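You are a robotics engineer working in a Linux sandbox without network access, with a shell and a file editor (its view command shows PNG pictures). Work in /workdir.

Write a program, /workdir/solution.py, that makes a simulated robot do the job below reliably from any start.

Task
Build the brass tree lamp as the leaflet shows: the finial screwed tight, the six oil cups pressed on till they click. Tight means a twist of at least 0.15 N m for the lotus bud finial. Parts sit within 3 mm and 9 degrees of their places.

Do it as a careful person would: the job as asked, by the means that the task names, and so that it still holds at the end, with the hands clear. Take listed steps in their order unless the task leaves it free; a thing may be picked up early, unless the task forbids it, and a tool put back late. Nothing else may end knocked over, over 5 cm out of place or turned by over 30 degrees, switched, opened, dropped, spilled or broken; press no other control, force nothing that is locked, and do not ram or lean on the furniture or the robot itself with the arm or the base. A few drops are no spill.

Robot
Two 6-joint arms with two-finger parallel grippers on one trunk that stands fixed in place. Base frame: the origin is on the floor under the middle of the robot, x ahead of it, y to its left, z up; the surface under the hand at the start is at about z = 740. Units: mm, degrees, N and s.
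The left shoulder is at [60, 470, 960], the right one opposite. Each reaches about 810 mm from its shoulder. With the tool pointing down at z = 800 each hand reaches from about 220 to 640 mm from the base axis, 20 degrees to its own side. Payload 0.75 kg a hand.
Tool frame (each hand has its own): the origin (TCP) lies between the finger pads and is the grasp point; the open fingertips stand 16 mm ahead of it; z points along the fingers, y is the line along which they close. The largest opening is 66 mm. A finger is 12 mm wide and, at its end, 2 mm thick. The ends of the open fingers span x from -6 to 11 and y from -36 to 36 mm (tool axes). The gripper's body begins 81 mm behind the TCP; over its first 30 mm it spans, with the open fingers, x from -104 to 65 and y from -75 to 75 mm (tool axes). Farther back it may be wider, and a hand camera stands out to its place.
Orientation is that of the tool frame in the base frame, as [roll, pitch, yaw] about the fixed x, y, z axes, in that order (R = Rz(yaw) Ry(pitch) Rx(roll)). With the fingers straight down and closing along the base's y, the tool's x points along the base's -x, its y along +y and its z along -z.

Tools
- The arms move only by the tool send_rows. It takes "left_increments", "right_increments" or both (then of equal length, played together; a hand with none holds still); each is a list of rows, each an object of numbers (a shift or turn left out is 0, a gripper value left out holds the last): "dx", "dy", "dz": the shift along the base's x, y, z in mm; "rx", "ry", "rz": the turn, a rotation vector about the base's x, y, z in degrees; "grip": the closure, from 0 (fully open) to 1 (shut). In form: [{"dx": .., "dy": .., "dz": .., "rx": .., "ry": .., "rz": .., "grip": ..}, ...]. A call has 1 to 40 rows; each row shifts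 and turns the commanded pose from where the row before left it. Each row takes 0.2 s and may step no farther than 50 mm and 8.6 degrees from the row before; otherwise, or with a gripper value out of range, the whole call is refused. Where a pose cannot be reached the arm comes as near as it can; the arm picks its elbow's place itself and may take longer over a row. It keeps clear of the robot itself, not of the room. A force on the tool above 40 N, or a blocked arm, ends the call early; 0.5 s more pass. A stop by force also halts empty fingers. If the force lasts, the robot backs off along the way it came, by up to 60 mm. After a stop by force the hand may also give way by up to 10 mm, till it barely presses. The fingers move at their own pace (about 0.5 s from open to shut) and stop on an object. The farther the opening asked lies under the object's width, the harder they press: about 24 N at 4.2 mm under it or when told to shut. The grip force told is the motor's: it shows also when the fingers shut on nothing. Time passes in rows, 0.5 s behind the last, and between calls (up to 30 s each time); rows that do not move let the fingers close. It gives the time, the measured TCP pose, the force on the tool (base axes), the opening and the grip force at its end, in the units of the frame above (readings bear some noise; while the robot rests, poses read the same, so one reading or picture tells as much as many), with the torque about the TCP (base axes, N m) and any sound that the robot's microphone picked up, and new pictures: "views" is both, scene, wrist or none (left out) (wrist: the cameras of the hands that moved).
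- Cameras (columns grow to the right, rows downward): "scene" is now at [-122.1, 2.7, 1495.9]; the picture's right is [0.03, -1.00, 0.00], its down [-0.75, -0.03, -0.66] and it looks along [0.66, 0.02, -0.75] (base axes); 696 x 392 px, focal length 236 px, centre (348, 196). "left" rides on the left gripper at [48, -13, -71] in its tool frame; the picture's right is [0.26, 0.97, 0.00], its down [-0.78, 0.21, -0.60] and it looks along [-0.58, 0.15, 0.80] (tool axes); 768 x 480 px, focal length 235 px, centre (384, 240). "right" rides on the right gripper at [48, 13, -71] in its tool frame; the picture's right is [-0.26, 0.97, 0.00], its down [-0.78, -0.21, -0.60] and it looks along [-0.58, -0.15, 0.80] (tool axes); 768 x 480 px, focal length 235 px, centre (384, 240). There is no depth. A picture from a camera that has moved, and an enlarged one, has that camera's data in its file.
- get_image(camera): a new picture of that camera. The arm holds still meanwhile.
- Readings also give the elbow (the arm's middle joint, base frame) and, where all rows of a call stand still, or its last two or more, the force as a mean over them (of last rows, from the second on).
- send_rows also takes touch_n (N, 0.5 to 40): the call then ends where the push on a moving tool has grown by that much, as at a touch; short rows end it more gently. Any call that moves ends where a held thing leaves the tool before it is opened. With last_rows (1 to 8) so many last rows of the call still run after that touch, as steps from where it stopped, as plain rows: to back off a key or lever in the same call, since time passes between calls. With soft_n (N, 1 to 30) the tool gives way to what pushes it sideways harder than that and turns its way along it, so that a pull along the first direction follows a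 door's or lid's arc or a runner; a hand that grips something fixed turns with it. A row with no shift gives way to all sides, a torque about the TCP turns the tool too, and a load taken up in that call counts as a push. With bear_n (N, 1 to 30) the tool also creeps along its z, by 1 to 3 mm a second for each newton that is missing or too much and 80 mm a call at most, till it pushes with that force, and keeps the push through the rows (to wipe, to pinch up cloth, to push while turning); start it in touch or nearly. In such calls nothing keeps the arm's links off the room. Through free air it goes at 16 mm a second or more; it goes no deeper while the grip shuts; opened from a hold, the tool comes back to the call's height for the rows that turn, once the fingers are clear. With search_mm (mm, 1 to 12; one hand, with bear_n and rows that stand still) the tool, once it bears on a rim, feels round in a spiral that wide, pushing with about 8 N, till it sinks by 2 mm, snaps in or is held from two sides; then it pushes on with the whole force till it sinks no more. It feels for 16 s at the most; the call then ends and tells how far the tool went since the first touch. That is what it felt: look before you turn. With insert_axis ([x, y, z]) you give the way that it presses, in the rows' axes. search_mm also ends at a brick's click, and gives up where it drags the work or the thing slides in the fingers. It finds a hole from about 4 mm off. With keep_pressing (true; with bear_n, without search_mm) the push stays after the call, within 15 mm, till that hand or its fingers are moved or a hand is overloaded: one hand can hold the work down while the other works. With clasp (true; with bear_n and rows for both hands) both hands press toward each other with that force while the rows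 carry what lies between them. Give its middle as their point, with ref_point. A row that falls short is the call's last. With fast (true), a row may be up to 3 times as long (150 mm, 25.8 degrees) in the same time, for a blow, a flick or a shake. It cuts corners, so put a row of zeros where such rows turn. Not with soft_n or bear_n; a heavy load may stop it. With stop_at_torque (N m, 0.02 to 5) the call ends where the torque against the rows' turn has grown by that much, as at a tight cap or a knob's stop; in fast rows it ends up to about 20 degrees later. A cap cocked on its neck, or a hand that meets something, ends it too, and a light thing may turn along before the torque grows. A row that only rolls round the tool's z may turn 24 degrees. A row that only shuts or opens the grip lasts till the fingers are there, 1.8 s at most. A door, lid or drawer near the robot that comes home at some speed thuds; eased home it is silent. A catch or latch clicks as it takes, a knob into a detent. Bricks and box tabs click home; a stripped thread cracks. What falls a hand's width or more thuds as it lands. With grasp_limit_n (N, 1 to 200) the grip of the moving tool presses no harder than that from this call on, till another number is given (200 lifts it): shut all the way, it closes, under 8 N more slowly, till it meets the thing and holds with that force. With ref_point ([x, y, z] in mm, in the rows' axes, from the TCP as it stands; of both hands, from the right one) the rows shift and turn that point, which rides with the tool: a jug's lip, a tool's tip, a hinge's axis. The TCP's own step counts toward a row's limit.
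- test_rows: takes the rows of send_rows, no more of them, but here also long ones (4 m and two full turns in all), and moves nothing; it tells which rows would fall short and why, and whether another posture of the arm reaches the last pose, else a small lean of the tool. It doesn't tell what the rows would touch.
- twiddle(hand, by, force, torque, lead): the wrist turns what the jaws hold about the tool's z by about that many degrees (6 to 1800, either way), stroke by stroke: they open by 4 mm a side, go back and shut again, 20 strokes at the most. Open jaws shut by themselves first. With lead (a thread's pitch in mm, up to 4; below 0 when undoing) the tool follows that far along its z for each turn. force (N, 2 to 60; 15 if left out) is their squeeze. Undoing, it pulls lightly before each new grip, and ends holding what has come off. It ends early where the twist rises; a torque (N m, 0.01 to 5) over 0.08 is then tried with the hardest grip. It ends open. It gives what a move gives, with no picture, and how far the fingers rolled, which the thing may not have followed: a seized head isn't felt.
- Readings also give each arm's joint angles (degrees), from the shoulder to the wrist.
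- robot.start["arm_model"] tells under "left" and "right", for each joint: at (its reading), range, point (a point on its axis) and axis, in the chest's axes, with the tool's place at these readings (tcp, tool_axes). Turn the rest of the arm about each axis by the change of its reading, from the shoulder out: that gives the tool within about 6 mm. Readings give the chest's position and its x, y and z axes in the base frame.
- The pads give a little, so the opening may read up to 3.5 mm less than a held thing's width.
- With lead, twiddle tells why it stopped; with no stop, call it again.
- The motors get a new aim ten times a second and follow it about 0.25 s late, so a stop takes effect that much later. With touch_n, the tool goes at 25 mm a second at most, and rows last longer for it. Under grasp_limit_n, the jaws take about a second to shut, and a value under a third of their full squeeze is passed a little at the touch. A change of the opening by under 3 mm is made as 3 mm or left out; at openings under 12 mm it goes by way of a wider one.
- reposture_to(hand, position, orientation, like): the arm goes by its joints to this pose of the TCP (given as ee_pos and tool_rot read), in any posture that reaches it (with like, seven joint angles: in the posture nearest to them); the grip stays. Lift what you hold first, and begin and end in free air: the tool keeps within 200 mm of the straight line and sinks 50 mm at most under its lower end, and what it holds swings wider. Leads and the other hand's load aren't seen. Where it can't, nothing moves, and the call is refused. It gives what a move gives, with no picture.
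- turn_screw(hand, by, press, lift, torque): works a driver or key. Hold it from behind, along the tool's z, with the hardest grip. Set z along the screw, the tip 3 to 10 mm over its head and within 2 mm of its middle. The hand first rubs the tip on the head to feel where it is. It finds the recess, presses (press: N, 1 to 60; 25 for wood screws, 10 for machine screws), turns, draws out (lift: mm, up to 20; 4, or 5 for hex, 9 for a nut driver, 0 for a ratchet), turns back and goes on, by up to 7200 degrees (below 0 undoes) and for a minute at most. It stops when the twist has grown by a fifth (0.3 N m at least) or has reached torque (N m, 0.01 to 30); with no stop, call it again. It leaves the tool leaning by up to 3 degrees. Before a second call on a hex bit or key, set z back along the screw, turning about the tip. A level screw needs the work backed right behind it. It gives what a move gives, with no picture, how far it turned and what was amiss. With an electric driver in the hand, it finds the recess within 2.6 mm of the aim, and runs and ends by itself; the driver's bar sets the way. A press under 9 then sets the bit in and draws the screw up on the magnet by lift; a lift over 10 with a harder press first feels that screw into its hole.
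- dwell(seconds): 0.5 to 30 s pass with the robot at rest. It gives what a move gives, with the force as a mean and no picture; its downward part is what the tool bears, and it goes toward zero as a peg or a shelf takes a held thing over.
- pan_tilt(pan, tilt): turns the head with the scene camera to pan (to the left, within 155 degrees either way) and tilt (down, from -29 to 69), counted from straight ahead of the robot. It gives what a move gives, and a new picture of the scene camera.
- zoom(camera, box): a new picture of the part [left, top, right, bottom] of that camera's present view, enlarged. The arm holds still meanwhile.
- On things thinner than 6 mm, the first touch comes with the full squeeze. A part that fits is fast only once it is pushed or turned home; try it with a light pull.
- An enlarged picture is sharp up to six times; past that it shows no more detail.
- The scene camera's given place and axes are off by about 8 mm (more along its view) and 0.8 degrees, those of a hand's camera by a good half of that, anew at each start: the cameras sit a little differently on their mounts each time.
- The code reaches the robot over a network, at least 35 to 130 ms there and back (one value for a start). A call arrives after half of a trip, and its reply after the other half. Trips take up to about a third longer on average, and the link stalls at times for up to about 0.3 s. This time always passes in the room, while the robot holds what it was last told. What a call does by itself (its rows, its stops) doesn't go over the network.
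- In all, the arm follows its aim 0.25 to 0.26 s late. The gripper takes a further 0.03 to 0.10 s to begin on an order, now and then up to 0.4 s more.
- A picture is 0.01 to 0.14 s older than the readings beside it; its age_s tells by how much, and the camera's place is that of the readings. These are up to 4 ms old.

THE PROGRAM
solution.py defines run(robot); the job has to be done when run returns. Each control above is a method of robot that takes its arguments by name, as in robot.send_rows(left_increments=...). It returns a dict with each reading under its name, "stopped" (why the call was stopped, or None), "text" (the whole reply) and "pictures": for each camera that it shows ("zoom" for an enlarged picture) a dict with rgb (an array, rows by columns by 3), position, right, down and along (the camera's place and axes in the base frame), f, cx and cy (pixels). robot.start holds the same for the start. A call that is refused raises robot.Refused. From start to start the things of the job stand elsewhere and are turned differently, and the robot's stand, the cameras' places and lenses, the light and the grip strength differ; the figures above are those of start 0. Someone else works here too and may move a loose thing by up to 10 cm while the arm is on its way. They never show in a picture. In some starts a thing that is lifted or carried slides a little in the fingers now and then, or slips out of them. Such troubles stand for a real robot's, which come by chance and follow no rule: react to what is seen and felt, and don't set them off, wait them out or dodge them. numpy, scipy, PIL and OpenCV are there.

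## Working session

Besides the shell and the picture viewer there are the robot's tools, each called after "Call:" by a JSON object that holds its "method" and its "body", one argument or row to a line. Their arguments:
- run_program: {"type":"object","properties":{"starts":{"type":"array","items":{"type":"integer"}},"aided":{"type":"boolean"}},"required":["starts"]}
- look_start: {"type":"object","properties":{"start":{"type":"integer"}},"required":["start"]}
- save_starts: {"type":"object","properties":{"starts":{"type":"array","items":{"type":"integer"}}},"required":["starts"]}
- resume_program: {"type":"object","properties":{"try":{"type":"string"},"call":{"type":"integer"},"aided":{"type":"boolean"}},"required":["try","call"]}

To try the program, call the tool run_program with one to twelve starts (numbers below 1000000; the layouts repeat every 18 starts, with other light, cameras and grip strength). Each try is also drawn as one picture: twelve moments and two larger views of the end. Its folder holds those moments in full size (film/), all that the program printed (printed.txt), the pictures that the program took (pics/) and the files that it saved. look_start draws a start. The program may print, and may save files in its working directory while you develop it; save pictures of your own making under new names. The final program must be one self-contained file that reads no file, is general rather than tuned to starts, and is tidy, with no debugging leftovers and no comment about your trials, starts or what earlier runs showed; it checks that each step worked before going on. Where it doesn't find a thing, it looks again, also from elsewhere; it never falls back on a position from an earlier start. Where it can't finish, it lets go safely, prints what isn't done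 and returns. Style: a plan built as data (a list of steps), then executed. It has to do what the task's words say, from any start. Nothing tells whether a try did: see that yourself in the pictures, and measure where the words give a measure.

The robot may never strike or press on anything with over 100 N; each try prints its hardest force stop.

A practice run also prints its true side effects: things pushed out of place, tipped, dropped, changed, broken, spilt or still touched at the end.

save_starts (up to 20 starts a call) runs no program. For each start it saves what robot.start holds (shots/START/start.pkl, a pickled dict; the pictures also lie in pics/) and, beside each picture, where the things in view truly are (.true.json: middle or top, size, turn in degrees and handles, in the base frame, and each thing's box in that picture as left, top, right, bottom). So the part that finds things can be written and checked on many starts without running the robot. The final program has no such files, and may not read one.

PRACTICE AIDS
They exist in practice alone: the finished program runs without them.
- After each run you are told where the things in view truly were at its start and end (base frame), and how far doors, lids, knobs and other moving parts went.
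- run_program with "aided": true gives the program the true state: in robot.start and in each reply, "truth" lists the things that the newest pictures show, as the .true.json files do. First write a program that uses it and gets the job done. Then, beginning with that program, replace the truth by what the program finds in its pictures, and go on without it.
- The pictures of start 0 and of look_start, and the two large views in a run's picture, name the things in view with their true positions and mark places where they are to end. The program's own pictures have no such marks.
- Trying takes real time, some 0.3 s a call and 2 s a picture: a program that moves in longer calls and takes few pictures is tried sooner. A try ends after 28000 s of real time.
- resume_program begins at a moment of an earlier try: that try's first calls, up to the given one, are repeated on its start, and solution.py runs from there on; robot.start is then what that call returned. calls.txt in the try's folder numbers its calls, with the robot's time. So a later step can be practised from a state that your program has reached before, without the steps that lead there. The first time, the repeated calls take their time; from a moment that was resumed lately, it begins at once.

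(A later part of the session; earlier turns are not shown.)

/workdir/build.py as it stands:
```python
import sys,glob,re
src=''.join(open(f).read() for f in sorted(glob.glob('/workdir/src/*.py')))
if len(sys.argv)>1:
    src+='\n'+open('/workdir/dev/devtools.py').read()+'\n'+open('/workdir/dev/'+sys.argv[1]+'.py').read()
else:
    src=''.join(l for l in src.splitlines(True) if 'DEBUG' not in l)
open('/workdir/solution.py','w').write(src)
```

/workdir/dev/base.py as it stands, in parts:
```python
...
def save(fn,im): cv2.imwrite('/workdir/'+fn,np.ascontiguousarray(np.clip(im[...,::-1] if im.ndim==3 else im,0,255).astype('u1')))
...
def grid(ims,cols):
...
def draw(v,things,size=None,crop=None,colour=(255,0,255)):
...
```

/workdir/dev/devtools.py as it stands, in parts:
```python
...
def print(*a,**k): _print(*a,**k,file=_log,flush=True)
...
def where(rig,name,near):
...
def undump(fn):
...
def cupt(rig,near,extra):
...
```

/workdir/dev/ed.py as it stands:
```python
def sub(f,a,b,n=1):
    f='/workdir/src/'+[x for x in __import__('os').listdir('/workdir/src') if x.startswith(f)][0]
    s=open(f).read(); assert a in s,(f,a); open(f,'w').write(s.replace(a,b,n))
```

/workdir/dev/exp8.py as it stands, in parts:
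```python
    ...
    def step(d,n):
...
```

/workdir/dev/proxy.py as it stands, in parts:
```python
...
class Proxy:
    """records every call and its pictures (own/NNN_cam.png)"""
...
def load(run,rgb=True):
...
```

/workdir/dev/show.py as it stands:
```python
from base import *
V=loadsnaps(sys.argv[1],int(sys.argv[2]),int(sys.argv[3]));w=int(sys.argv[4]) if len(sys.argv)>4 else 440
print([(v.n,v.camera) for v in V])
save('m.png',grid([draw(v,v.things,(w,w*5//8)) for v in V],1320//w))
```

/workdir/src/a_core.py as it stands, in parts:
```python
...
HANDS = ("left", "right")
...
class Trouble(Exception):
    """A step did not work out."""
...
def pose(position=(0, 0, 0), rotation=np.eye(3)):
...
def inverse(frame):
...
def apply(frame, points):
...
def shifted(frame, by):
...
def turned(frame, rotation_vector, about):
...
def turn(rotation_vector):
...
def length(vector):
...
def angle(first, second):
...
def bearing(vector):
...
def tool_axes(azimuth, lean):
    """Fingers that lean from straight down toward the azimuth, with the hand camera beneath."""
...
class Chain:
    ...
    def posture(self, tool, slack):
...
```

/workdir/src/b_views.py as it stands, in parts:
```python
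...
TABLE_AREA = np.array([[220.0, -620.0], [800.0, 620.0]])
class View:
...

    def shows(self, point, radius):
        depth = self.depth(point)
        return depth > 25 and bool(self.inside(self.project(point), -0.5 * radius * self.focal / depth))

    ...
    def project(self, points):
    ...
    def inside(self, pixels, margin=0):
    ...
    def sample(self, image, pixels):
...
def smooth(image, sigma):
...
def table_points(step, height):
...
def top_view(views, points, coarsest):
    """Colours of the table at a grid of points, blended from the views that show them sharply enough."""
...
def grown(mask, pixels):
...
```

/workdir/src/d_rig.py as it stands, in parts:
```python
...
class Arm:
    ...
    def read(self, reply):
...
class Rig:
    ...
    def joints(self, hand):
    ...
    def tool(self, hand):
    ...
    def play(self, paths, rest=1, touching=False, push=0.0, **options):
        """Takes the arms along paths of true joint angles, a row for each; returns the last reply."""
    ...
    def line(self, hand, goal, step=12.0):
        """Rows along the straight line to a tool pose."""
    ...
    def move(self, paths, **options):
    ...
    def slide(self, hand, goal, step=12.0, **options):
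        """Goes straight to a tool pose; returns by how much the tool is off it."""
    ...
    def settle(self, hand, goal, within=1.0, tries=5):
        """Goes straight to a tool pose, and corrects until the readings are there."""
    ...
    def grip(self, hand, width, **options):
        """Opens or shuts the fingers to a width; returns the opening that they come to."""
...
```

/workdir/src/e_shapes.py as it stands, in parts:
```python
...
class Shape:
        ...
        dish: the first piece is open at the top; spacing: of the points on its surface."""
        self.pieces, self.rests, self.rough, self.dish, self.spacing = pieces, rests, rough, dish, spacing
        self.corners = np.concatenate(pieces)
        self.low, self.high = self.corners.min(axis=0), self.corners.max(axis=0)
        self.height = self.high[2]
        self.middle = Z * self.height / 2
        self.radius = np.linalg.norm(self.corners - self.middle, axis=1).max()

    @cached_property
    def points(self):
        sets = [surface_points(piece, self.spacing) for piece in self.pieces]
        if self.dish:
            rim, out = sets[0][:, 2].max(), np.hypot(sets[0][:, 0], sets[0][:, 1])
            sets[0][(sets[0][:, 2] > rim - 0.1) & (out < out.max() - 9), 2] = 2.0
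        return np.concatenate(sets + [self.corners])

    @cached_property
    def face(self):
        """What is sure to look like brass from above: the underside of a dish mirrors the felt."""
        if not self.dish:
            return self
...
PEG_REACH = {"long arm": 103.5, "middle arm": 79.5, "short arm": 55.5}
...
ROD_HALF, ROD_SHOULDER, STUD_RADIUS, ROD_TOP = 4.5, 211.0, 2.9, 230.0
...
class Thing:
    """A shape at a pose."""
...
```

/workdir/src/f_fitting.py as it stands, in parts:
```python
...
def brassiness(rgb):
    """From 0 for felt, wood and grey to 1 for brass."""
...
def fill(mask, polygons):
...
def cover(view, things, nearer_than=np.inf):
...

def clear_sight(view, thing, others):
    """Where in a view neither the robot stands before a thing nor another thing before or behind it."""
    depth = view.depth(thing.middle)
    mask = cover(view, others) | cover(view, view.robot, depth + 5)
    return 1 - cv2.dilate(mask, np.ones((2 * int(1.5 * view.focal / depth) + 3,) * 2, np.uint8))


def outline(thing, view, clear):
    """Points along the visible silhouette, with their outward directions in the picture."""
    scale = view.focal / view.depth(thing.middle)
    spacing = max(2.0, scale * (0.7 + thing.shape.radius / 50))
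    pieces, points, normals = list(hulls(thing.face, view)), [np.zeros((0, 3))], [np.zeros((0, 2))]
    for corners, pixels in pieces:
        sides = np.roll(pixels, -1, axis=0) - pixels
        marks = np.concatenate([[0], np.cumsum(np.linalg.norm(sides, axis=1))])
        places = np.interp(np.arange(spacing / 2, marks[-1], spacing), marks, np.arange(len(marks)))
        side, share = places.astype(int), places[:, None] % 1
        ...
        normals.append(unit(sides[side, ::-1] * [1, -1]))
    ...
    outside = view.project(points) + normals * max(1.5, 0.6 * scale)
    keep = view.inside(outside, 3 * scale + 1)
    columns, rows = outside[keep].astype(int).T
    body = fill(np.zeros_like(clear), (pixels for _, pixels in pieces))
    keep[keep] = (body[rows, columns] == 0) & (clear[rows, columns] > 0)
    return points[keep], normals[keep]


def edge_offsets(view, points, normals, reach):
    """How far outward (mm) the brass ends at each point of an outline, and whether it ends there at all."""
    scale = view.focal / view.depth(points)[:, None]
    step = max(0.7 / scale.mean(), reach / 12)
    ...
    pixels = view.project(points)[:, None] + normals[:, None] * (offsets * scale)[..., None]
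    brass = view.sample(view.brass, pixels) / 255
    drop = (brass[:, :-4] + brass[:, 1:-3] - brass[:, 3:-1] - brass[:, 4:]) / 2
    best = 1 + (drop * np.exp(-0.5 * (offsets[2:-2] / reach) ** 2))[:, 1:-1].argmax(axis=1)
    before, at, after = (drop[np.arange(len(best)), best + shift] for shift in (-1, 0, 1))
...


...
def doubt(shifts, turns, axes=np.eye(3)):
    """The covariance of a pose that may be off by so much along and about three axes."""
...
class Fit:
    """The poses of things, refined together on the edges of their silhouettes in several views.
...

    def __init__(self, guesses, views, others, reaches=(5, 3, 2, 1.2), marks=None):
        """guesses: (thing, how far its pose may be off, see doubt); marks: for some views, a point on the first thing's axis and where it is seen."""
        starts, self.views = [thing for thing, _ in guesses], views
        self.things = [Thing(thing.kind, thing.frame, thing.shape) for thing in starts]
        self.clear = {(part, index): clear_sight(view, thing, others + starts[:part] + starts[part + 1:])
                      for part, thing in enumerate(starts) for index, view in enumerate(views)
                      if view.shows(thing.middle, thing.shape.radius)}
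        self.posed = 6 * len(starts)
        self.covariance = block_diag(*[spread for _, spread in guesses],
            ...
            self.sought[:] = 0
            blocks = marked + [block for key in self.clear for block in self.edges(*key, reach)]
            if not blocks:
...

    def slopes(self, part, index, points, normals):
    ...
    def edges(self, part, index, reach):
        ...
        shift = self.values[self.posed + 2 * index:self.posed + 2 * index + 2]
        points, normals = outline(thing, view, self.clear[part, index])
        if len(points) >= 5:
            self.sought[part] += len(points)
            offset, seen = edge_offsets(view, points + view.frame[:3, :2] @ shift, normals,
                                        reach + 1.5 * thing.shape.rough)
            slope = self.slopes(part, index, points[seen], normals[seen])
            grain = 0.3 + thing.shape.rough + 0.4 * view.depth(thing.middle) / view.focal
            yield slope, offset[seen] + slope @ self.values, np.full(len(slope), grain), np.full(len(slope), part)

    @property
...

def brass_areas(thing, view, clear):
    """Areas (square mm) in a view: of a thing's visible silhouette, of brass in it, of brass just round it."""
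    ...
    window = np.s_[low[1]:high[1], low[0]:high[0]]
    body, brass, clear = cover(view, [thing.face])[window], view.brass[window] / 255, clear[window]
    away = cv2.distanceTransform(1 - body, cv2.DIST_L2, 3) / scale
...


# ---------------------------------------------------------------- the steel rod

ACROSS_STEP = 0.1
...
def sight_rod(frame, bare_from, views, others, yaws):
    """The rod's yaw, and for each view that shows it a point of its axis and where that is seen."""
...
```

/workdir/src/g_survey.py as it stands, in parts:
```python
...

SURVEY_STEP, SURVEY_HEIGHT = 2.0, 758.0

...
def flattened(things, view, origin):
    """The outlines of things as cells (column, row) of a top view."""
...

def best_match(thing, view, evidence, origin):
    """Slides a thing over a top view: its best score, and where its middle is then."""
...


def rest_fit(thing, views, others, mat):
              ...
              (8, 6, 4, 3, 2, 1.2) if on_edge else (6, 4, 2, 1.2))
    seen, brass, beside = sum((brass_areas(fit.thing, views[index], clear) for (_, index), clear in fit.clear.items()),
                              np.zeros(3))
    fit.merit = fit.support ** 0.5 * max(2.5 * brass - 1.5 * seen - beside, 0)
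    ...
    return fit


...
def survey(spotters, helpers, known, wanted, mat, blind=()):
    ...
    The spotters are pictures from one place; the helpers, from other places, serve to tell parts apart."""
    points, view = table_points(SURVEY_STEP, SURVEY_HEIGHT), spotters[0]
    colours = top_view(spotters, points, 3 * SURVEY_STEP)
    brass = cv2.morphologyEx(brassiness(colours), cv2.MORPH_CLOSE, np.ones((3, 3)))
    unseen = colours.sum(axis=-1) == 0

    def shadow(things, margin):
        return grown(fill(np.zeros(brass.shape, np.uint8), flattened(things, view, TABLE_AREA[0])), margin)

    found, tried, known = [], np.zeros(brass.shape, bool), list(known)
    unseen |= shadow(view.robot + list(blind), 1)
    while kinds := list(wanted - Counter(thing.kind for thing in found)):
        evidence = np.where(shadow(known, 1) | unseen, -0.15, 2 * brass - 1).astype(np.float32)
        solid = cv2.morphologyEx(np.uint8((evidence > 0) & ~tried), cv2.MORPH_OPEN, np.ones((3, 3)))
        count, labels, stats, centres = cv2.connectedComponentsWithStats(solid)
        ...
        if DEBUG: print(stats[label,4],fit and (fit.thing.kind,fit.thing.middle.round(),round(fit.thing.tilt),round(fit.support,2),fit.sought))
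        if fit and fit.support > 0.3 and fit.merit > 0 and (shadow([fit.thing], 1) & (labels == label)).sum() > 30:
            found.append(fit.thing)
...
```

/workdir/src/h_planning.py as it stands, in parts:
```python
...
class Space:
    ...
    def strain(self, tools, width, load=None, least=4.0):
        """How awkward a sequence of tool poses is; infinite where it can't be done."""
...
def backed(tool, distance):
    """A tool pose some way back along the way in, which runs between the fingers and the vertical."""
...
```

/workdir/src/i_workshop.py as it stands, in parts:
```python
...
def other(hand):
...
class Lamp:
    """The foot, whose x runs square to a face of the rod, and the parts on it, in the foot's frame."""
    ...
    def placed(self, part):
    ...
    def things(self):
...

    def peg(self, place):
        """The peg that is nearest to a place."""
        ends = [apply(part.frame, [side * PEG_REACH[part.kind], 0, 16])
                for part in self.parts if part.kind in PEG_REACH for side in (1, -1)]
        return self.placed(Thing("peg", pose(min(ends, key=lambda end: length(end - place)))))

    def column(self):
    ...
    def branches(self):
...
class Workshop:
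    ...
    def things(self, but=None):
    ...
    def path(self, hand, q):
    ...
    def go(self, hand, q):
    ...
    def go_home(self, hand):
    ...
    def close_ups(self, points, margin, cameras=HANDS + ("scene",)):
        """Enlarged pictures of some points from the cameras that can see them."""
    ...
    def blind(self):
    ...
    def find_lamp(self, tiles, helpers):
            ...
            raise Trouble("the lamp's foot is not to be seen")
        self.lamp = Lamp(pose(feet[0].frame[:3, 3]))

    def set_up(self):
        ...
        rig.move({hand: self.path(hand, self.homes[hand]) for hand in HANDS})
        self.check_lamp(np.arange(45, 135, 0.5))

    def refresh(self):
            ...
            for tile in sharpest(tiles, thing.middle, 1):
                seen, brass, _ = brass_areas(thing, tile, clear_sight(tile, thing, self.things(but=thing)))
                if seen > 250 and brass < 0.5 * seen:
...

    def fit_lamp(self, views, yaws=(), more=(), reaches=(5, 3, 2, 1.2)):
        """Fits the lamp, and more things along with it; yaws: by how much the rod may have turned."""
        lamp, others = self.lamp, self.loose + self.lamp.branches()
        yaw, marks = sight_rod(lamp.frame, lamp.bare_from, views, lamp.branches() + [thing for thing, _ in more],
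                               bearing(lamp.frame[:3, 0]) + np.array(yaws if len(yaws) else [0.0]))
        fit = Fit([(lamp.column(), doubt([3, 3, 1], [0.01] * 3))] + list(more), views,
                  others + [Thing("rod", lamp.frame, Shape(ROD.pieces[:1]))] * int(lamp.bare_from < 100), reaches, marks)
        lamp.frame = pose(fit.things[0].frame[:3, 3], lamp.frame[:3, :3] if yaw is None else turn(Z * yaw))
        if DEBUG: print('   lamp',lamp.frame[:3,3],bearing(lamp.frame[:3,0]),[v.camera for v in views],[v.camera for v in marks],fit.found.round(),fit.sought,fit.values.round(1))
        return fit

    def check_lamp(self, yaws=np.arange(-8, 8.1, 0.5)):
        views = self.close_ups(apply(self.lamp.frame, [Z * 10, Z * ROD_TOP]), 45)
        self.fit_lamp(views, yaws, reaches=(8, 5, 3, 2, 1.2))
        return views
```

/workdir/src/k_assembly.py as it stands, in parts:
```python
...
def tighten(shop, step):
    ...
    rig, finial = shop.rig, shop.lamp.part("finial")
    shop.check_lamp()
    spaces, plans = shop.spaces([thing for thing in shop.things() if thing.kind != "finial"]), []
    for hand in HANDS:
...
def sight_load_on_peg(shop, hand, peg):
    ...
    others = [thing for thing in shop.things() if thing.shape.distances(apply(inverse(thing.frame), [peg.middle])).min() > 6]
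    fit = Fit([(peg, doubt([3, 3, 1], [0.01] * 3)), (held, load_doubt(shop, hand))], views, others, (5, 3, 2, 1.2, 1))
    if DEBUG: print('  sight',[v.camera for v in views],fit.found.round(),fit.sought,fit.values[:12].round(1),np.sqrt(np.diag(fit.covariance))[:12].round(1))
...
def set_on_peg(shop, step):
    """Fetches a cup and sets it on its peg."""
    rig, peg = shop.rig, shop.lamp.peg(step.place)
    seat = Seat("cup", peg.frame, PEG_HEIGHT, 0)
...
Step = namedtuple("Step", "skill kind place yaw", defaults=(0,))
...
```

```bash
cd /workdir; ./lg 030 220 | grep -v "closely\|gripped"
```

```text
STEP 11 set_on_peg cup call 820 cpu 1
 choose cup [ 468. -190. 763.] {'r50': ((2.0), (4.9), 0), 'r60': ((4.8), (2.1), 0)}
 slide [-1.6 -0. -1. ] [-0.2 -0.3 0.3] {'rest': 2} 
 slide [-2.2 1. -1.6] [-0.2 0.3 0.1] {'rest': 2} 
 slide [-0.4 -0.1 -0.6] [-0.2 0.2 0.1] {'rest': 2} 
 slide [-0.1 0.4 -0.5] [-0.2 0.2 0.2] {'rest': 2} 
 slide [ 0.1 -0.8 -2. ] [-0. -0.3 -0.1] {'rest': 0} 
 slide [ 0. -0.1 -1.1] [-0.5 -0.3 -0.1] {} 
 slide [ 0.3 -0.9 1. ] [ 0.1 -0.3 -0.2] {'rest': 2} 
 sight ['left', 'right', 'scene'] [101. 142.] [136. 155.] [-5.3 -3.7 -1. 0. 0. -0. 0.1 -0.1 0.3 0.8 -0.1 0. ] [0.4 0.6 0.4 0. 0. 0. 0.4 0.7 0.4 0.8 0.4 0.5]
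 slide [ 0.2 -0.4 -1.1] [ 0.4 0.1 -0. ] {'rest': 2} 
 slide [-0.4 0.4 0.4] [ 0.3 0. -0. ] {'rest': 2} 
 sight ['left', 'right', 'scene'] [ 75. 123.] [112. 135.] [ 0.1 -0.2 -0. -0. 0. -0. -0.2 -0.1 -0.4 -0.2 0. -0. ] [0.4 0.6 0.4 0. 0. 0. 0.4 0.7 0.4 0.8 0.4 0.5]
 slide [1.4 0.9 4.5] [ 0.2 -0.6 -0.2] {'rest': 2} 
 slide [-0.1 0.2 -4. ] [-0. 0.5 0. ] {'rest': 2} 
 slide [ 0.1 -0.4 -3.2] [-0.4 0.5 0. ] {'rest': 2} 
 slide [-0.3 0.2 -1.9] [-0. 0. 0.3] {'rest': 2} 
 slide [ 0.1 -0.2 -1.7] [-0.1 -0. -0. ] {'rest': 2} 
 slide [-0.2 0. -1.1] [-0.1 -0. -0.2] {'touching': True, 'rest': 2} 
 T [([598.0, -31.0, 901.0], 0), ([527.0, 5.0, 864.0], 0)] (6, ([-0.2, -0. , 4.9]))
 slide [0.2 0.4 2.4] [-0. -0.1 -0.2] {'touching': True, 'rest': 2} 
 T [([599.0, -31.0, 901.0], 0), ([527.0, 5.0, 864.0], 0)] (2, ([0.3, 0.4, 4.4]))
 slide [0.5 0.1 2.2] [ 0.1 0.1 -0.5] {'touching': True, 'rest': 2} 
 T [([599.0, -31.0, 897.0], 0), ([527.0, 5.0, 864.0], 0)] (-1, ([0.5, 0.2, 1.2]))
 slide [0.3 1.1 3.2] [-0. -0.2 -0.4] {} 
STEP 12 press_home cup call 861 cpu 6
 press right 0 54.99999999999999 [ 28.65 50.51 52.91 54.25 46.92 -74.52]
 slide [-0.4 0.7 -0.1] [0. 0.2 0.1] {'rest': 2} 
 slide [0.4 1.2 4.7] [ 0.6 0. -0.2] {'rest': 2} 
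 slide [0.6 1. 4.3] [ 0.6 -0. -0.3] {'rest': 2} 
 slide [0.5 0.9 4.3] [ 0.6 -0.2 -0.1] {'rest': 2} 
 slide [0.1 0.3 4.3] [ 0.2 0.1 -0.1] {'rest': 2} 
 slide [-0.1 0.5 4.4] [ 0.3 -0.1 0.1] {'rest': 2} 
 slide [0.9 1.3 8.7] [ 0.8 -0.7 0. ] {'touching': True} 
SAVED R12 call 870 cpu 7
 T [([599.0, -31.0, 897.0], 1), ([527.0, 5.0, 864.0], 0)] (10, ([0.1, 1.3, 7.1]), [1.0, 0.6, 9.5], '', None)
 T [([599.0, -30.0, 897.0], 1), ([527.0, 5.0, 864.0], 0)] (13, ([0.6, 2.2, 6.9]), [1.6, -0.3, 12.6], '', None)
 T [([596.0, -30.0, 898.0], 15), ([527.0, 5.0, 864.0], 0)] (16, ([0.8, 2.5, 0.2]), [-0.3, -1.5, 17.0], '', None)
 T [([596.0, -30.0, 898.0], 16), ([527.0, 5.0, 864.0], 0)] (20, ([ 2.1, 3.7, -0.7]), [-5.3, -4.4, 20.0], '', None)
 T [([596.0, -30.0, 899.0], 20), ([527.0, 5.0, 864.0], 0)] (24, ([ 6.3, 4.6, -4.4]), [0.2, -0.8, 22.4], '', None)
 lead [ 0.1 0.73 -0.82 -5.72 3.18 5.02]
 slide [ -1.2 -0.3 -32. ] [ 0.3 -1.7 0.1] {} 
TROUBLE the cup does not click
```

```bash
cd /workdir && cat > dev/exp16.py <<'E'
def run(robot):
    shop=undump('/workdir/runs/029_start5/shop11.pkl');shop.rig.robot=Proxy(robot);shop.rig.robot._n=shop.n;rig=shop.rig
    set_on_peg(shop,Step(None,'cup',(0,79.5,134)))
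    cup=shop.lamp.placed(shop.lamp.parts[-1]);rim=apply(cup.frame,Z*28.5)
    def at(az,lean,h=0,z=-4):
        A=tool_axes(az,lean);return pose(rim+Z*h-A@[-9,0,z],A)
    spaces=shop.spaces([t for t in shop.things() if length(t.middle-cup.middle)>1])
    c,hand,az=min((spaces[h].strain([at(az,l,hh) for l in(62,90) for hh in(0,15)],20),h,az) for h in HANDS for az in range(0,360,5));print(c,hand,az)
    shop.go_home(other(hand));rig.grip(hand,20);shop.go(hand,shop.posture(hand,at(az,76,18)))
    def rep(r,*a):
        T=rig.tool(hand);cupt(rig,cup.middle,(a,round(angle(-T[:3,2],Z),1),apply(inverse(T),rim).round(1),r[hand+'_force'],rig.heard,r['stopped']))
    rig.settle(hand,at(az,76,8),1)
    for h in (5,3,1,-1,-3):
        rig.slide(hand,at(az,76,h),1.5,touching=True,rest=2)
    for l in (76,80,84,88,84,80,76,72,68,64,68,72,76):
        r=rig.play({hand:rig.line(hand,at(az,l,0))},push=6,rest=3);rep(r,l)
    for p in (14,20,26,32):
      for l in (70,76,82,76):
        r=rig.play({hand:rig.line(hand,at(az,l,0))},push=p,rest=3);rep(r,p,l)
        if 'snap' in rig.heard: break
      if 'snap' in rig.heard: break
    rig.move({hand:[rig.joints(hand)]},touching=True);rig.slide(hand,at(az,76,18),6.)
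E
python3 build.py exp16
```

```text
(no output)
```

Call:
{"method": "resume_program", "body": {
  "try": "029_start5",
  "call": 820,
  "aided": true
}}

```text
start 5: the program crashed; ended at 1153 s after 49 calls; force stops 0; side effects: lamp cup is still touched; picture: runs/031_start5/film.png
truly, at the start (base frame, mm): tree lamp foot middle [529.0, 3.0, 864.0], turned -111.0 degrees; brass drip plate middle [590.0, -155.0, 758.0], turned -90.0 degrees; brass spacer bead middle [579.0, 367.0, 762.0], turned 76.0 degrees; long cross arm middle [510.0, 145.0, 761.0], turned 0.0 degrees; brass spacer bead middle [454.0, 306.0, 762.0], turned -139.0 degrees; middle cross arm middle [525.0, 215.0, 761.0], turned 0.0 degrees; brass spacer bead middle [497.0, 360.0, 762.0], turned -101.0 degrees; short cross arm middle [605.0, 294.0, 761.0], turned 179.0 degrees; brass spacer bead middle [349.0, 269.0, 762.0], turned 77.0 degrees; brass top bowl middle [584.0, -285.0, 757.0], turned 18.0 degrees; lotus bud finial middle [584.0, -368.0, 762.0], turned -72.0 degrees; brass oil cup middle [416.0, -393.0, 755.0], turned 0.0 degrees; brass oil cup middle [466.0, -262.0, 762.0], turned 42.0 degrees; brass oil cup middle [473.0, -402.0, 754.0], turned -101.0 degrees; brass oil cup middle [468.0, -189.0, 762.0], turned -30.0 degrees; brass oil cup middle [389.0, -17.0, 762.0], turned -154.0 degrees
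truly, at the end (base frame, mm): tree lamp foot middle [527.0, 5.0, 864.0], turned -115.0 degrees; brass drip plate middle [527.0, 5.0, 790.0], turned 13.0 degrees; brass spacer bead middle [526.0, 6.0, 896.0], turned -18.0 degrees; long cross arm middle [526.0, 5.0, 837.0], turned 64.0 degrees; brass spacer bead middle [526.0, 5.0, 812.0], turned -29.0 degrees; middle cross arm middle [527.0, 5.0, 879.0], turned -27.0 degrees; brass spacer bead middle [526.0, 5.0, 938.0], turned -2.0 degrees; short cross arm middle [526.0, 5.0, 921.0], turned -117.0 degrees; brass spacer bead middle [527.0, 5.0, 854.0], turned 116.0 degrees; brass top bowl middle [526.0, 5.0, 959.0], turned 81.0 degrees; lotus bud finial middle [527.0, 5.0, 990.0], turned 126.0 degrees; brass oil cup middle [416.0, -393.0, 755.0], turned 0.0 degrees; brass oil cup middle [466.0, -262.0, 762.0], turned 42.0 degrees; brass oil cup middle [473.0, -402.0, 754.0], turned -101.0 degrees; brass oil cup middle [468.0, -189.0, 762.0], turned -30.0 degrees; brass oil cup middle [462.0, 28.0, 902.0], turned 178.0 degrees
Traceback (most recent call last):
  File "solution.py", line 2073, in run
    set_on_peg(shop,Step(None,'cup',(0,79.5,134)))
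    ~~~~~~~~~~^^^^^^^^^^^^^^^^^^^^^^^^^^^^^^^^^^^^
  File "solution.py", line 1943, in set_on_peg
    raise Trouble("the cup does not go on its peg")
<run_path>.Trouble: the cup does not go on its peg
```

```bash
cd /workdir; ./lg 031 220 | grep -v "closely\|gripped" | tail -42
```

```text
 choose cup [389. -20. 763.] {'l-30': ((1.3), (1.3), 0), 'l-20': ((1.2), (1.5), 0), 'l-10': ((1.5), (1.7), 0), 'l10': ((1.0), (1.1), 0), 'l20': ((0.8), (0.8), 0), 'l30': ((0.9), (0.9), 0), 'l40': ((1.1), (1.0), 0), 'l50'
 slide [ 1.1 -0.3 -1.2] [-0.1 -0.2 0.1] {'rest': 2} 
 slide [-1.1 0.7 -2.1] [ 0.1 -0.1 -0.1] {'rest': 2} 
 slide [ 0.3 -1.5 -0.6] [-0.1 0.1 0.1] {'rest': 2} 
 slide [ 1.7 -1.1 -0.5] [-0.1 -0.4 0.1] {'rest': 2} 
 slide [-0.3 -0.4 -0.4] [-0.1 0.1 0.1] {'rest': 2} 
 slide [-0. -1.5 1. ] [-0.6 -0.2 -0.3] {'rest': 2} 
 slide [ 0.7 -1.5 0.5] [-0.4 -0.1 0.1] {'rest': 2} 
 slide [-0.4 0.8 -1.8] [0.1 0.1 0.2] {'rest': 2} 
 slide [-0.4 0.3 -0.6] [ 0.2 0.2 -0.1] {'rest': 2} 
 slide [-1.4 2. -4.4] [ 0.6 0.5 -0.2] {'rest': 0} 
 slide [-0.5 1.8 -4.8] [ 0.8 0.6 -0.1] {} 
 slide [-0.4 0.6 -3.1] [ 0.4 -0.2 -0. ] {'rest': 2} 
 slide [ 0.8 0.8 -0.8] [ 0.1 0. -0.1] {'rest': 2} 
 sight ['left', 'right', 'scene'] [ 9. 79.] [59. 85.] [ 2.7 0.1 0.2 0. -0. -0. -0.5 -0.3 -0.8 -0.1 -0. 0. ] [0.8 1.8 0.9 0. 0. 0. 0.5 0.7 0.6 0.9 0.7 0.5]
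 slide [ 2.6 -0.1 1. ] [-0.6 -0.5 -0. ] {'rest': 2} 
 slide [ 0.9 1. -2.2] [ 0.1 0.3 -0. ] {'rest': 2} 
 slide [ 0.6 0.1 -2. ] [0. 0.1 0. ] {'rest': 2} 
 slide [-0.3 0.8 -0.7] [ 0.1 -0.1 -0. ] {'rest': 2} 
 slide [-0.7 0.4 -0.4] [-0.1 0.1 0.1] {'rest': 2} 
 sight ['left', 'right', 'scene'] [15. 64.] [49. 70.] [ 2.1 -2.3 -0.3 -0. -0. 0. -0.2 -0.1 -0.1 0. 0. 0. ] [0.8 1.8 0.9 0. 0. 0. 0.5 0.7 0.6 0.9 0.7 0.5]
 slide [-0. 0.2 0.4] [ 0.2 -0. -0.3] {'rest': 2} 
 slide [0.3 0.1 2.6] [ 0. -0.1 -0.1] {'touching': True, 'rest': 2} 
 T [([461.0, 30.0, 905.0], 3), ([527.0, 5.0, 864.0], 0)] (6, ([0.4, 0.1, 8.6]))
 slide [ 1.6 -2.4 4.4] [-0.8 -0.6 -0. ] {'touching': True, 'rest': 2} 
 T [([462.0, 28.0, 903.0], 11), ([527.0, 5.0, 864.0], 0)] (2, ([ 1.9, -2.8, 6.4]))
 slide [ 1.8 -2.8 6.3] [-1.1 -0.7 -0. ] {'touching': True, 'rest': 2} 
 T [([462.0, 28.0, 902.0], 16), ([527.0, 5.0, 864.0], 0)] (-1, ([ 2.2, -3.4, 5.3]))
 slide [ 1.8 -2.9 8.5] [-1.2 -0.7 -0. ] {'touching': True, 'rest': 2} 
 T [([462.0, 28.0, 902.0], 18), ([527.0, 5.0, 864.0], 0)] (-4, ([ 2.2, -3.5, 4.5]))
```

```bash
cd /workdir && python3 dev/show.py 031 845 870 440
```

```text
[(852, 'scene'), (852, 'left'), (852, 'right'), (860, 'scene'), (860, 'left'), (860, 'right')]
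```

View /workdir/m.png

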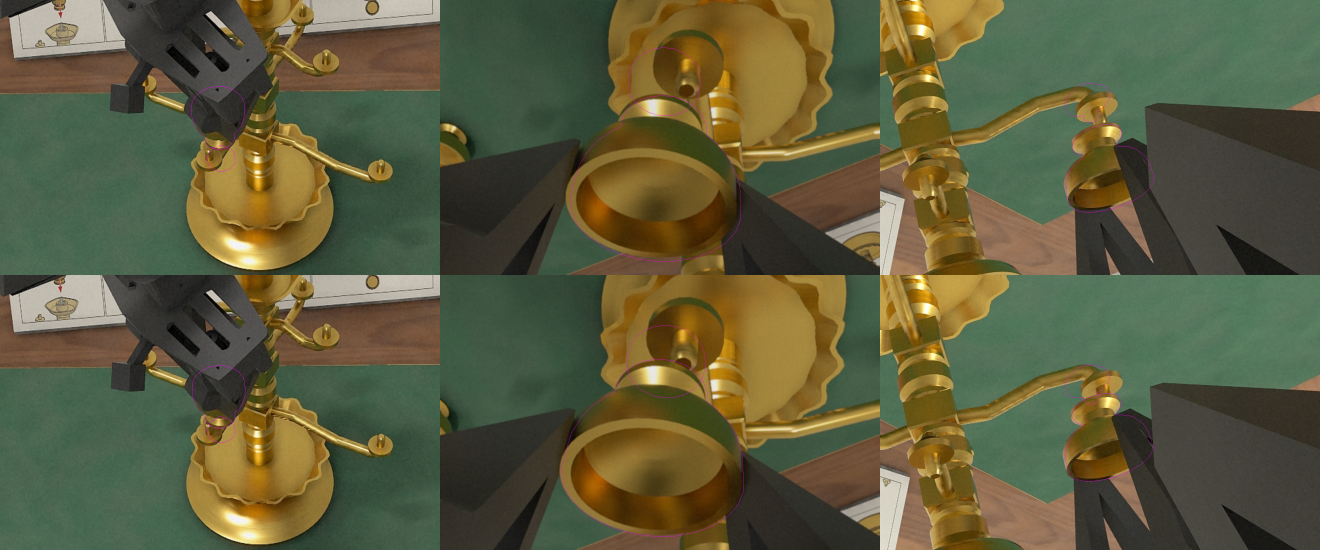

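```bash
cd /workdir && python3 - <<'E'
import sys;sys.path.insert(0,'dev')
from ed import sub
sub('b','''    def shows(self''','''    @cached_property
    def shade(self):
        return np.uint8(60 * np.log(smooth(self.rgb[..., 1], 0.7) / 15 + 1))

    def shows(self''')
sub('f','''def clear_sight(view, thing, others):
    """Where in a view neither the robot stands before a thing nor another thing before or behind it."""
    depth = view.depth(thing.middle)
    mask = cover(view, others) | cover(view, view.robot, depth + 5)
    return 1 - cv2.dilate(mask, np.ones((2 * int(1.5 * view.focal / depth) + 3,) * 2, np.uint8))
''','''HIDDEN, BACKED, CLEAR = range(3)


def sight(view, thing, others):
    """For each pixel, whether a thing would be hidden there, backed by other brass, or in the clear."""
    depth = view.depth(thing.middle)
    before = cover(view, others, depth + 0.4 * thing.shape.radius) | cover(view, view.robot, depth + 5)
    return cv2.erode(np.where(before, np.uint8(HIDDEN), CLEAR - cover(view, others)),
                     np.ones((2 * int(1.5 * view.focal / depth) + 3,) * 2, np.uint8))
''')
sub('f','''def outline(thing, view, clear):
    """Points along the visible silhouette, with their outward directions in the picture."""''','''def outline(thing, view, sights, least):
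    """Points along the visible silhouette, their outward directions in the picture, and how they are seen."""''')
sub('f','''    keep = view.inside(outside, 3 * scale + 1)
    columns, rows = outside[keep].astype(int).T
    body = fill(np.zeros_like(clear), (pixels for _, pixels in pieces))
    keep[keep] = (body[rows, columns] == 0) & (clear[rows, columns] > 0)
    return points[keep], normals[keep]


def edge_offsets(view, points, normals, reach):
    """How far outward (mm) the brass ends at each point of an outline, and whether it ends there at all."""
''','''    columns, rows = np.clip(outside, 0, view.size - 1).astype(int).T
    body = fill(np.zeros_like(sights), (pixels for _, pixels in pieces))
    keep = view.inside(outside, 3 * scale + 1) & (body[rows, columns] == 0) & (sights[rows, columns] >= least)
    return points[keep], normals[keep], sights[rows, columns][keep]


def edge_offsets(view, points, normals, backed, reach):
    """How far outward (mm) the edge lies at each point of an outline, and whether there is one at all.

    The edge is where the brass ends, or before other brass where the shade changes."""
''')
sub('f','''    brass = view.sample(view.brass, pixels) / 255
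    drop = (brass[:, :-4] + brass[:, 1:-3] - brass[:, 3:-1] - brass[:, 4:]) / 2
''','''    level = np.where(backed[:, None], view.sample(view.shade, pixels) / 25, view.sample(view.brass, pixels) / 255)
    drop = (level[:, :-4] + level[:, 1:-3] - level[:, 3:-1] - level[:, 4:]) / 2
    drop[backed] = np.sqrt(0.3 * np.abs(drop[backed]))
''')
sub('f','''reaches=(5, 3, 2, 1.2), marks=None):
        """guesses: (thing, how far its pose may be off, see doubt); marks: for some views, a point on the first thing's axis and where it is seen."""
        starts, self.views = [thing for thing, _ in guesses], views
        self.things = [Thing(thing.kind, thing.frame, thing.shape) for thing in starts]
        self.clear = {(part, index): clear_sight(view, thing, others + starts[:part] + starts[part + 1:])
                      for part, thing in enumerate(starts) for index, view in enumerate(views)
                      if view.shows(thing.middle, thing.shape.radius)}
''','''reaches=(5, 3, 2, 1.2), marks=None, least=CLEAR):
        """guesses: (thing, how far its pose may be off, see doubt); least: how well an edge has to be seen;
        marks: for some views, a point on the first thing's axis and where it is seen."""
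        starts, self.views, self.least = [thing for thing, _ in guesses], views, least
        self.things = [Thing(thing.kind, thing.frame, thing.shape) for thing in starts]
        self.sights = {(part, index): sight(view, thing, others + starts[:part] + starts[part + 1:])
                       for part, thing in enumerate(starts) for index, view in enumerate(views)
                       if view.shows(thing.middle, thing.shape.radius)}
''')
sub('f','for key in self.clear for','for key in self.sights for')
sub('f','''        points, normals = outline(thing, view, self.clear[part, index])
        if len(points) >= 5:
            self.sought[part] += len(points)
            offset, seen = edge_offsets(view, points + view.frame[:3, :2] @ shift, normals,
                                        reach + 1.5 * thing.shape.rough)
            slope = self.slopes(part, index, points[seen], normals[seen])
            grain = 0.3 + thing.shape.rough + 0.4 * view.depth(thing.middle) / view.focal
            yield slope, offset[seen] + slope @ self.values, np.full(len(slope), grain), np.full(len(slope), part)
''','''        points, normals, sights = outline(thing, view, self.sights[part, index], self.least)
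        if len(points) >= 5:
            self.sought[part] += len(points)
            offset, seen = edge_offsets(view, points + view.frame[:3, :2] @ shift, normals, sights == BACKED,
                                        reach + 1.5 * thing.shape.rough)
            slope = self.slopes(part, index, points[seen], normals[seen])
            grain = 0.3 + thing.shape.rough + 0.4 * view.depth(thing.middle) / view.focal + 0.2 * (sights == BACKED)
            yield slope, offset[seen] + slope @ self.values, grain[seen], np.full(len(slope), part)
''')
sub('f','def brass_areas(thing, view, clear):','def brass_areas(thing, view, sights):')
sub('f','view.brass[window] / 255, clear[window]','view.brass[window] / 255, sights[window] == CLEAR')
sub('g','''sum((brass_areas(fit.thing, views[index], clear) for (_, index), clear in fit.clear.items()),
                              np.zeros(3))''','''sum((brass_areas(fit.thing, views[index], sights)
                               for (_, index), sights in fit.sights.items()), np.zeros(3))''')
sub('i','clear_sight(tile','sight(tile')
sub('f','''# ---------------------------------------------------------------- the steel rod
''','''def best_turn(frame, points, views, others):
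    """By how much some points, given in a frame, have to turn about its z to stand out as brass."""
    turns = np.arange(-90.0, 90.0, 2.0)
    places, scores = np.array([apply(frame @ pose(rotation=turn(Z * by)), points) for by in turns]), 0
    for view in views:
        contrast = view.brass - smooth(view.brass, 10 * view.focal / view.depth(frame[:3, 3]))
        scores += view.sample(contrast * (1 - cover(view, others + view.robot)), view.project(places)).mean(axis=1)
    return turns[np.argmax(scores)]


# ---------------------------------------------------------------- the steel rod
''')
sub('g','''def best_match(thing''','''def shadow(things, view, margin):
    """The cells of a top view that things cover."""
    cells = np.zeros(((TABLE_AREA[1] - TABLE_AREA[0]) / SURVEY_STEP).astype(int), np.uint8)
    return grown(fill(cells, flattened(things, view, TABLE_AREA[0])), margin)


def brass_from_above(spotters, ignored):
    """A top view from 1 for brass to -1 for none, and about 0 where there is no telling."""
    colours = top_view(spotters, table_points(SURVEY_STEP, SURVEY_HEIGHT), 3 * SURVEY_STEP)
    brass = cv2.morphologyEx(brassiness(colours), cv2.MORPH_CLOSE, np.ones((3, 3)))
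    unseen = (colours.sum(axis=-1) == 0) | shadow(spotters[0].robot + list(ignored), spotters[0], 1)
    return np.where(unseen, UNSEEN, 2 * brass - 1).astype(np.float32)


def best_match(thing''')
sub('g','SURVEY_STEP, SURVEY_HEIGHT = 2.0, 758.0','SURVEY_STEP, SURVEY_HEIGHT, UNSEEN = 2.0, 758.0, -0.15')
sub('g','''    points, view = table_points(SURVEY_STEP, SURVEY_HEIGHT), spotters[0]
    colours = top_view(spotters, points, 3 * SURVEY_STEP)
    brass = cv2.morphologyEx(brassiness(colours), cv2.MORPH_CLOSE, np.ones((3, 3)))
    unseen = colours.sum(axis=-1) == 0

    def shadow(things, margin):
        return grown(fill(np.zeros(brass.shape, np.uint8), flattened(things, view, TABLE_AREA[0])), margin)

    found, tried, known = [], np.zeros(brass.shape, bool), list(known)
    unseen |= shadow(view.robot + list(blind), 1)
    while kinds := list(wanted - Counter(thing.kind for thing in found)):
        evidence = np.where(shadow(known, 1) | unseen, -0.15, 2 * brass - 1).astype(np.float32)
''','''    view, evidence = spotters[0], brass_from_above(spotters, blind)
    found, tried, known = [], np.zeros(evidence.shape, bool), list(known)
    while kinds := list(wanted - Counter(thing.kind for thing in found)):
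        evidence[shadow(known, view, 1)] = UNSEEN
''')
sub('g','''        if fit and fit.support > 0.3 and fit.merit > 0 and (shadow([fit.thing], 1) & (labels == label)).sum() > 30:''','''        if fit and fit.support > 0.3 and fit.merit > 0 and shadow([fit.thing], view, 1)[labels == label].sum() > 30:''')
sub('i','''    def peg(self, place):
        """The peg that is nearest to a place."""
        ends = [apply(part.frame, [side * PEG_REACH[part.kind], 0, 16])
                for part in self.parts if part.kind in PEG_REACH for side in (1, -1)]
        return self.placed(Thing("peg", pose(min(ends, key=lambda end: length(end - place)))))
''','''    def arms(self):
        return [part for part in self.parts if part.kind in PEG_REACH]

    def peg(self, place):
        """The peg that is nearest to a place."""
        ends = [apply(arm.frame, [side * PEG_REACH[arm.kind], 0, 16]) for arm in self.arms() for side in (1, -1)]
        return Thing("peg", pose(min(ends, key=lambda end: length(end - place))))

    def swing(self, arm, seen):
        """Takes note of how an arm is seen to stand within its play on the rod."""
        arm.frame = pose(arm.frame[:3, 3], turn(Z * (bearing(seen.frame[:3, 0]) - bearing(self.frame[:3, 0]))))
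        for cup in self.parts:
            if cup.kind == "cup":
                cup.frame = self.peg(cup.frame[:3, 3]).frame
''')
sub('i','''    def fit_lamp(self, views, yaws=(), more=(), reaches=(5, 3, 2, 1.2)):
        """Fits the lamp, and more things along with it; yaws: by how much the rod may have turned."""
        lamp, others = self.lamp, self.loose + self.lamp.branches()
        yaw, marks = sight_rod(lamp.frame, lamp.bare_from, views, lamp.branches() + [thing for thing, _ in more],
                               bearing(lamp.frame[:3, 0]) + np.array(yaws if len(yaws) else [0.0]))
''','''    def fit_lamp(self, views, leeway=0, more=(), reaches=(5, 3, 2, 1.2)):
        """Fits the lamp, and more things along with it; leeway: by how much the rod may have turned."""
        lamp, others = self.lamp, self.loose + self.lamp.branches()
        yaw, marks = sight_rod(lamp.frame, lamp.bare_from, views, lamp.branches() + [thing for thing, _ in more],
                               bearing(lamp.frame[:3, 0]) + np.arange(-leeway, leeway + 0.1, 0.5))
''')
sub('i','''        lamp.frame = pose(fit.things[0].frame[:3, 3], lamp.frame[:3, :3] if yaw is None else turn(Z * yaw))
''','''        if fit.found[0] < 0.35 * fit.sought[0]:
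            raise Trouble("the lamp is not where it was")
        lamp.frame = pose(fit.things[0].frame[:3, 3], lamp.frame[:3, :3] if yaw is None else turn(Z * yaw))
''')
sub('i','''    def check_lamp(self, yaws=np.arange(-8, 8.1, 0.5)):
        views = self.close_ups(apply(self.lamp.frame, [Z * 10, Z * ROD_TOP]), 45)
        self.fit_lamp(views, yaws, reaches=(8, 5, 3, 2, 1.2))
        return views
''','''    def fit_arms(self, views):
        lamp = self.lamp
        points = np.concatenate([arm.points() for arm in lamp.arms()])
        by = best_turn(lamp.frame, points[np.hypot(*points.T[:2]) > 40], views, self.loose + [lamp.column()])
        if abs(by) > 3:
            lamp.frame = lamp.frame @ pose(rotation=turn(Z * by))
        others = self.loose + [lamp.placed(part) for part in lamp.parts if part.kind not in PEG_REACH]
        fit = Fit([(lamp.placed(arm), doubt([1, 1, 1], [0.4, 0.4, 4])) for arm in lamp.arms()], views, others,
                  (6, 4, 2.5, 1.5))
        if DEBUG: print('   arms',by,[round(bearing(t.frame[:3,0]),1) for t in fit.things],fit.found.round(),fit.sought,fit.values.round(1))
        for arm, seen in zip(lamp.arms(), fit.things):
            lamp.swing(arm, seen)

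    def sight_lamp(self, leeway):
        views = self.close_ups(apply(self.lamp.frame, [Z * 10, Z * ROD_TOP]), 45)
        self.fit_lamp(views, leeway, reaches=(8, 5, 3, 2, 1.2))
        if self.lamp.arms():
            self.fit_arms(views)
        return views

    def check_lamp(self):
        """Measures the lamp anew, searching the table for it if it has moved; returns the pictures of it."""
        try:
            return self.sight_lamp(8)
        except Trouble:
            tiles = self.tiles()
            evidence = brass_from_above(tiles, self.blind())
            for _ in range(3):
                column = self.lamp.column()
                middle = best_match(column, tiles[0], evidence, TABLE_AREA[0])[1]
                self.lamp.frame = shifted(self.lamp.frame, middle - column.middle)
            self.sight_lamp(0 if self.lamp.arms() else 45)
            return self.sight_lamp(8)
''')
sub('i','self.lamp = Lamp(pose(feet[0].frame[:3, 3]))','self.lamp = Lamp(pose(feet[0].frame[:3, 3], turn(Z * 90)))')
sub('i','self.check_lamp(np.arange(45, 135, 0.5))','self.sight_lamp(45)')
sub('k','rig, peg = shop.rig, shop.lamp.peg(step.place)','shop.check_lamp()\n    rig, peg = shop.rig, shop.lamp.placed(shop.lamp.peg(step.place))')
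sub('k','views, others, (5, 3, 2, 1.2, 1))','views, others, (4, 2.5, 1.5, 1, 1), least=BACKED)')
E
grep -n "clear_sight\|\.clear" src/*.py; grep -n "zoom" runs/029_start5/calls.txt | sed -n 1,3p; cat > dev/t33.py <<'E'
from base import *
DEBUG=1
shop=undump('029',10);L=load('029');rig=shop.rig;V=[]
for e in L[1:]:
    if 'r' not in e: continue
    if e['n']>580: break
    if 'left_ee_pos' in e['r']: [a.read(e['r']) for a in rig.arms.values()]
    if e['n']>576 and e['name']=='zoom': V.append(rig.view(e['kw']['camera'],e['r']['pictures']['zoom']))
print([v.camera for v in V]);shop.close_ups=lambda *a:V
f0=shop.lamp.frame
for by,d in((0,(0,0)),(7,(4,-3)),(-40,(-3,5)),(80,(0,0))):
    shop.lamp.frame=shifted(f0@pose(rotation=turn(Z*by)),[*d,0]);t=time.time();shop.sight_lamp(8);print(time.time()-t)
save('m.png',grid([draw(v,shop.lamp.things(),(660,412)) for v in V],2))
E
cd dev; python3 t33.py | sed 's/np.float64//g'; ../lg 029 200 | grep truth | sed -n 1,12p
```

```text
3:3 5.0 s zoom
4:4 5.1 s zoom
5:5 5.2 s zoom
['left', 'right', 'scene']
0.257061243057251
0.15463900566101074
0.15009617805480957
0.15303778648376465
 truth [('lamp foot', [529.0, 3.0, 864.0], -111.0, 0), ('ud finial', [529.0, 3.0, 996.0], -157.0, 0)]
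 truth [{'centre': [529.0, 3.0, 864.0], 'yaw': -111.0, 'tilt': 0}, {'centre': [529.0, 3.0, 996.0], 'yaw': 108.0, 'tilt': 0}] ((6.0), 10, 9.3, ([-0.3, 0.7, 2.1]), None, None)
 truth [{'centre': [529.0, 3.0, 864.0], 'yaw': -111.0, 'tilt': 0}, {'centre': [529.0, 3.0, 995.0], 'yaw': 7.0, 'tilt': 0}] ((5.7), 10, 7.3, ([-0.2, -0.6, 4. ]), None, None)
 truth [{'centre': [529.0, 3.0, 864.0], 'yaw': -111.0, 'tilt': 0}, {'centre': [529.0, 3.0, 995.0], 'yaw': -81.0, 'tilt': 0}] ((5.5), 10, 8.1, ([-0.3, -1.4, 3.4]), None, None)
 truth [{'centre': [529.0, 3.0, 864.0], 'yaw': -111.0, 'tilt': 0}, {'centre': [529.0, 3.0, 995.0], 'yaw': -169.0, 'tilt': 0}] ((5.2), 10, 9.2, ([-0.1, -2. , 2.1]), None, None)
 truth [{'centre': [529.0, 3.0, 864.0], 'yaw': -111.0, 'tilt': 0}, {'centre': [529.0, 3.0, 994.0], 'yaw': 97.0, 'tilt': 0}] ((5.0), 10, 8.3, ([-0.3, -0.8, 2.5]), None, None)
 truth [{'centre': [529.0, 3.0, 864.0], 'yaw': -111.0, 'tilt': 0}, {'centre': [529.0, 3.0, 994.0], 'yaw': 7.0, 'tilt': 0}] ((4.7), 10, 9.1, ([-0.3, -1. , 6.5]), None, None)
 truth [{'centre': [529.0, 3.0, 864.0], 'yaw': -111.0, 'tilt': 0}, {'centre': [529.0, 3.0, 994.0], 'yaw': -84.0, 'tilt': 0}] ((4.5), 10, 8.9, ([-0.1, -1.2, 3.1]), None, None)
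 truth [{'centre': [529.0, 3.0, 864.0], 'yaw': -111.0, 'tilt': 0}, {'centre': [529.0, 3.0, 994.0], 'yaw': -170.0, 'tilt': 0}] ((4.2), 10, 8.2, ([-0.1, -0.4, -0. ]), None, None)
 truth [{'centre': [529.0, 3.0, 864.0], 'yaw': -111.0, 'tilt': 0}, {'centre': [529.0, 3.0, 993.0], 'yaw': 98.0, 'tilt': 0}] ((4.0), 10, 7.8, ([-0.2, -2.1, 0.5]), None, None)
 truth [{'centre': [529.0, 3.0, 864.0], 'yaw': -111.0, 'tilt': 0}, {'centre': [529.0, 3.0, 993.0], 'yaw': 7.0, 'tilt': 0}] ((3.7), 10, 9.3, ([-0.2, -1.1, 2.4]), None, None)
 truth [{'centre': [529.0, 3.0, 864.0], 'yaw': -111.0, 'tilt': 0}, {'centre': [529.0, 3.0, 993.0], 'yaw': -72.0, 'tilt': 0}] ((3.5), 10, 8.5, ([-0.1, -0.1, -5.8]), None, None)
```

```bash
cd /workdir/dev && sed -i 's/^DEBUG=1/import base;base.DEBUG=1/' t33.py && python3 t33.py | sed 's/np.float64//g' | cut -c1-220
```

```text
['left', 'right', 'scene']
   lamp [529.58   2.86 748.86] 69.0 ['left', 'right', 'scene'] [] [217.] [304.] [ 0.7  0.   0.1  0.  -0.   0.  -0.1  0.4  0.5 -0.1  0.3 -0.1]
   arms 0.0 [69.4, -21.2, 68.3] [154. 223. 186.] [208. 278. 238.] [-0.4  0.2  0.3  0.   0.   0.4  0.3  0.1  0.1 -0.   0.  -0.2 -0.  -0.1 -0.2 -0.2  0.1 -0.7  0.3  0.2  0.5 -0.   0.4  0.4]
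0.26040005683898926
   lamp [529.94   2.56 748.79] 75.99999999999999 ['left', 'right', 'scene'] [] [214.] [297.] [-2.9  2.7  0.   0.  -0.   0.  -0.3  0.3  0.9 -0.   0.   0.2]
   arms -8.0 [69.4, -21.2, 68.2] [154. 225. 188.] [206. 283. 246.] [-0.5  0.2  0.3 -0.   0.   1.   0.1  0.2  0.1 -0.   0.   1.  -0.2  0.1 -0.2 -0.2  0.   1.   0.2  0.1  0.8 -0.   0.2  0.5]
0.16149687767028809
   lamp [529.36   3.5  748.8 ] 28.999999999999996 ['left', 'right', 'scene'] [] [201.] [294.] [ 3.5 -4.4  0.   0.  -0.   0.  -0.1  0.4  0.1 -0.   0.9 -0.3]
   arms 38.0 [69.4, -21.2, 68.3] [152. 227. 187.] [207. 286. 241.] [-0.3 -0.1  0.4  0.   0.   1.   0.4 -0.1  0.1 -0.   0.   1.   0.1 -0.2 -0.2 -0.2  0.1  1.1  0.2  0.5  0.1 -0.1  0.8  0.3]
0.15975236892700195
   lamp [529.59   2.91 748.89] 149.0 ['left', 'right', 'scene'] [] [214.] [312.] [ 0.8  0.1  0.1 -0.  -0.   0.  -0.1  0.4  0.5 -0.   0.3 -0.2]
   arms -82.0 [69.3, -21.2, 68.3] [154. 223. 187.] [206. 280. 240.] [-0.4  0.2  0.3  0.   0.  -0.   0.3  0.   0.1 -0.   0.   0.  -0.  -0.1 -0.2 -0.2  0.1  0.   0.3  0.2  0.5 -0.1  0.4  0.4]
0.16149044036865234
```

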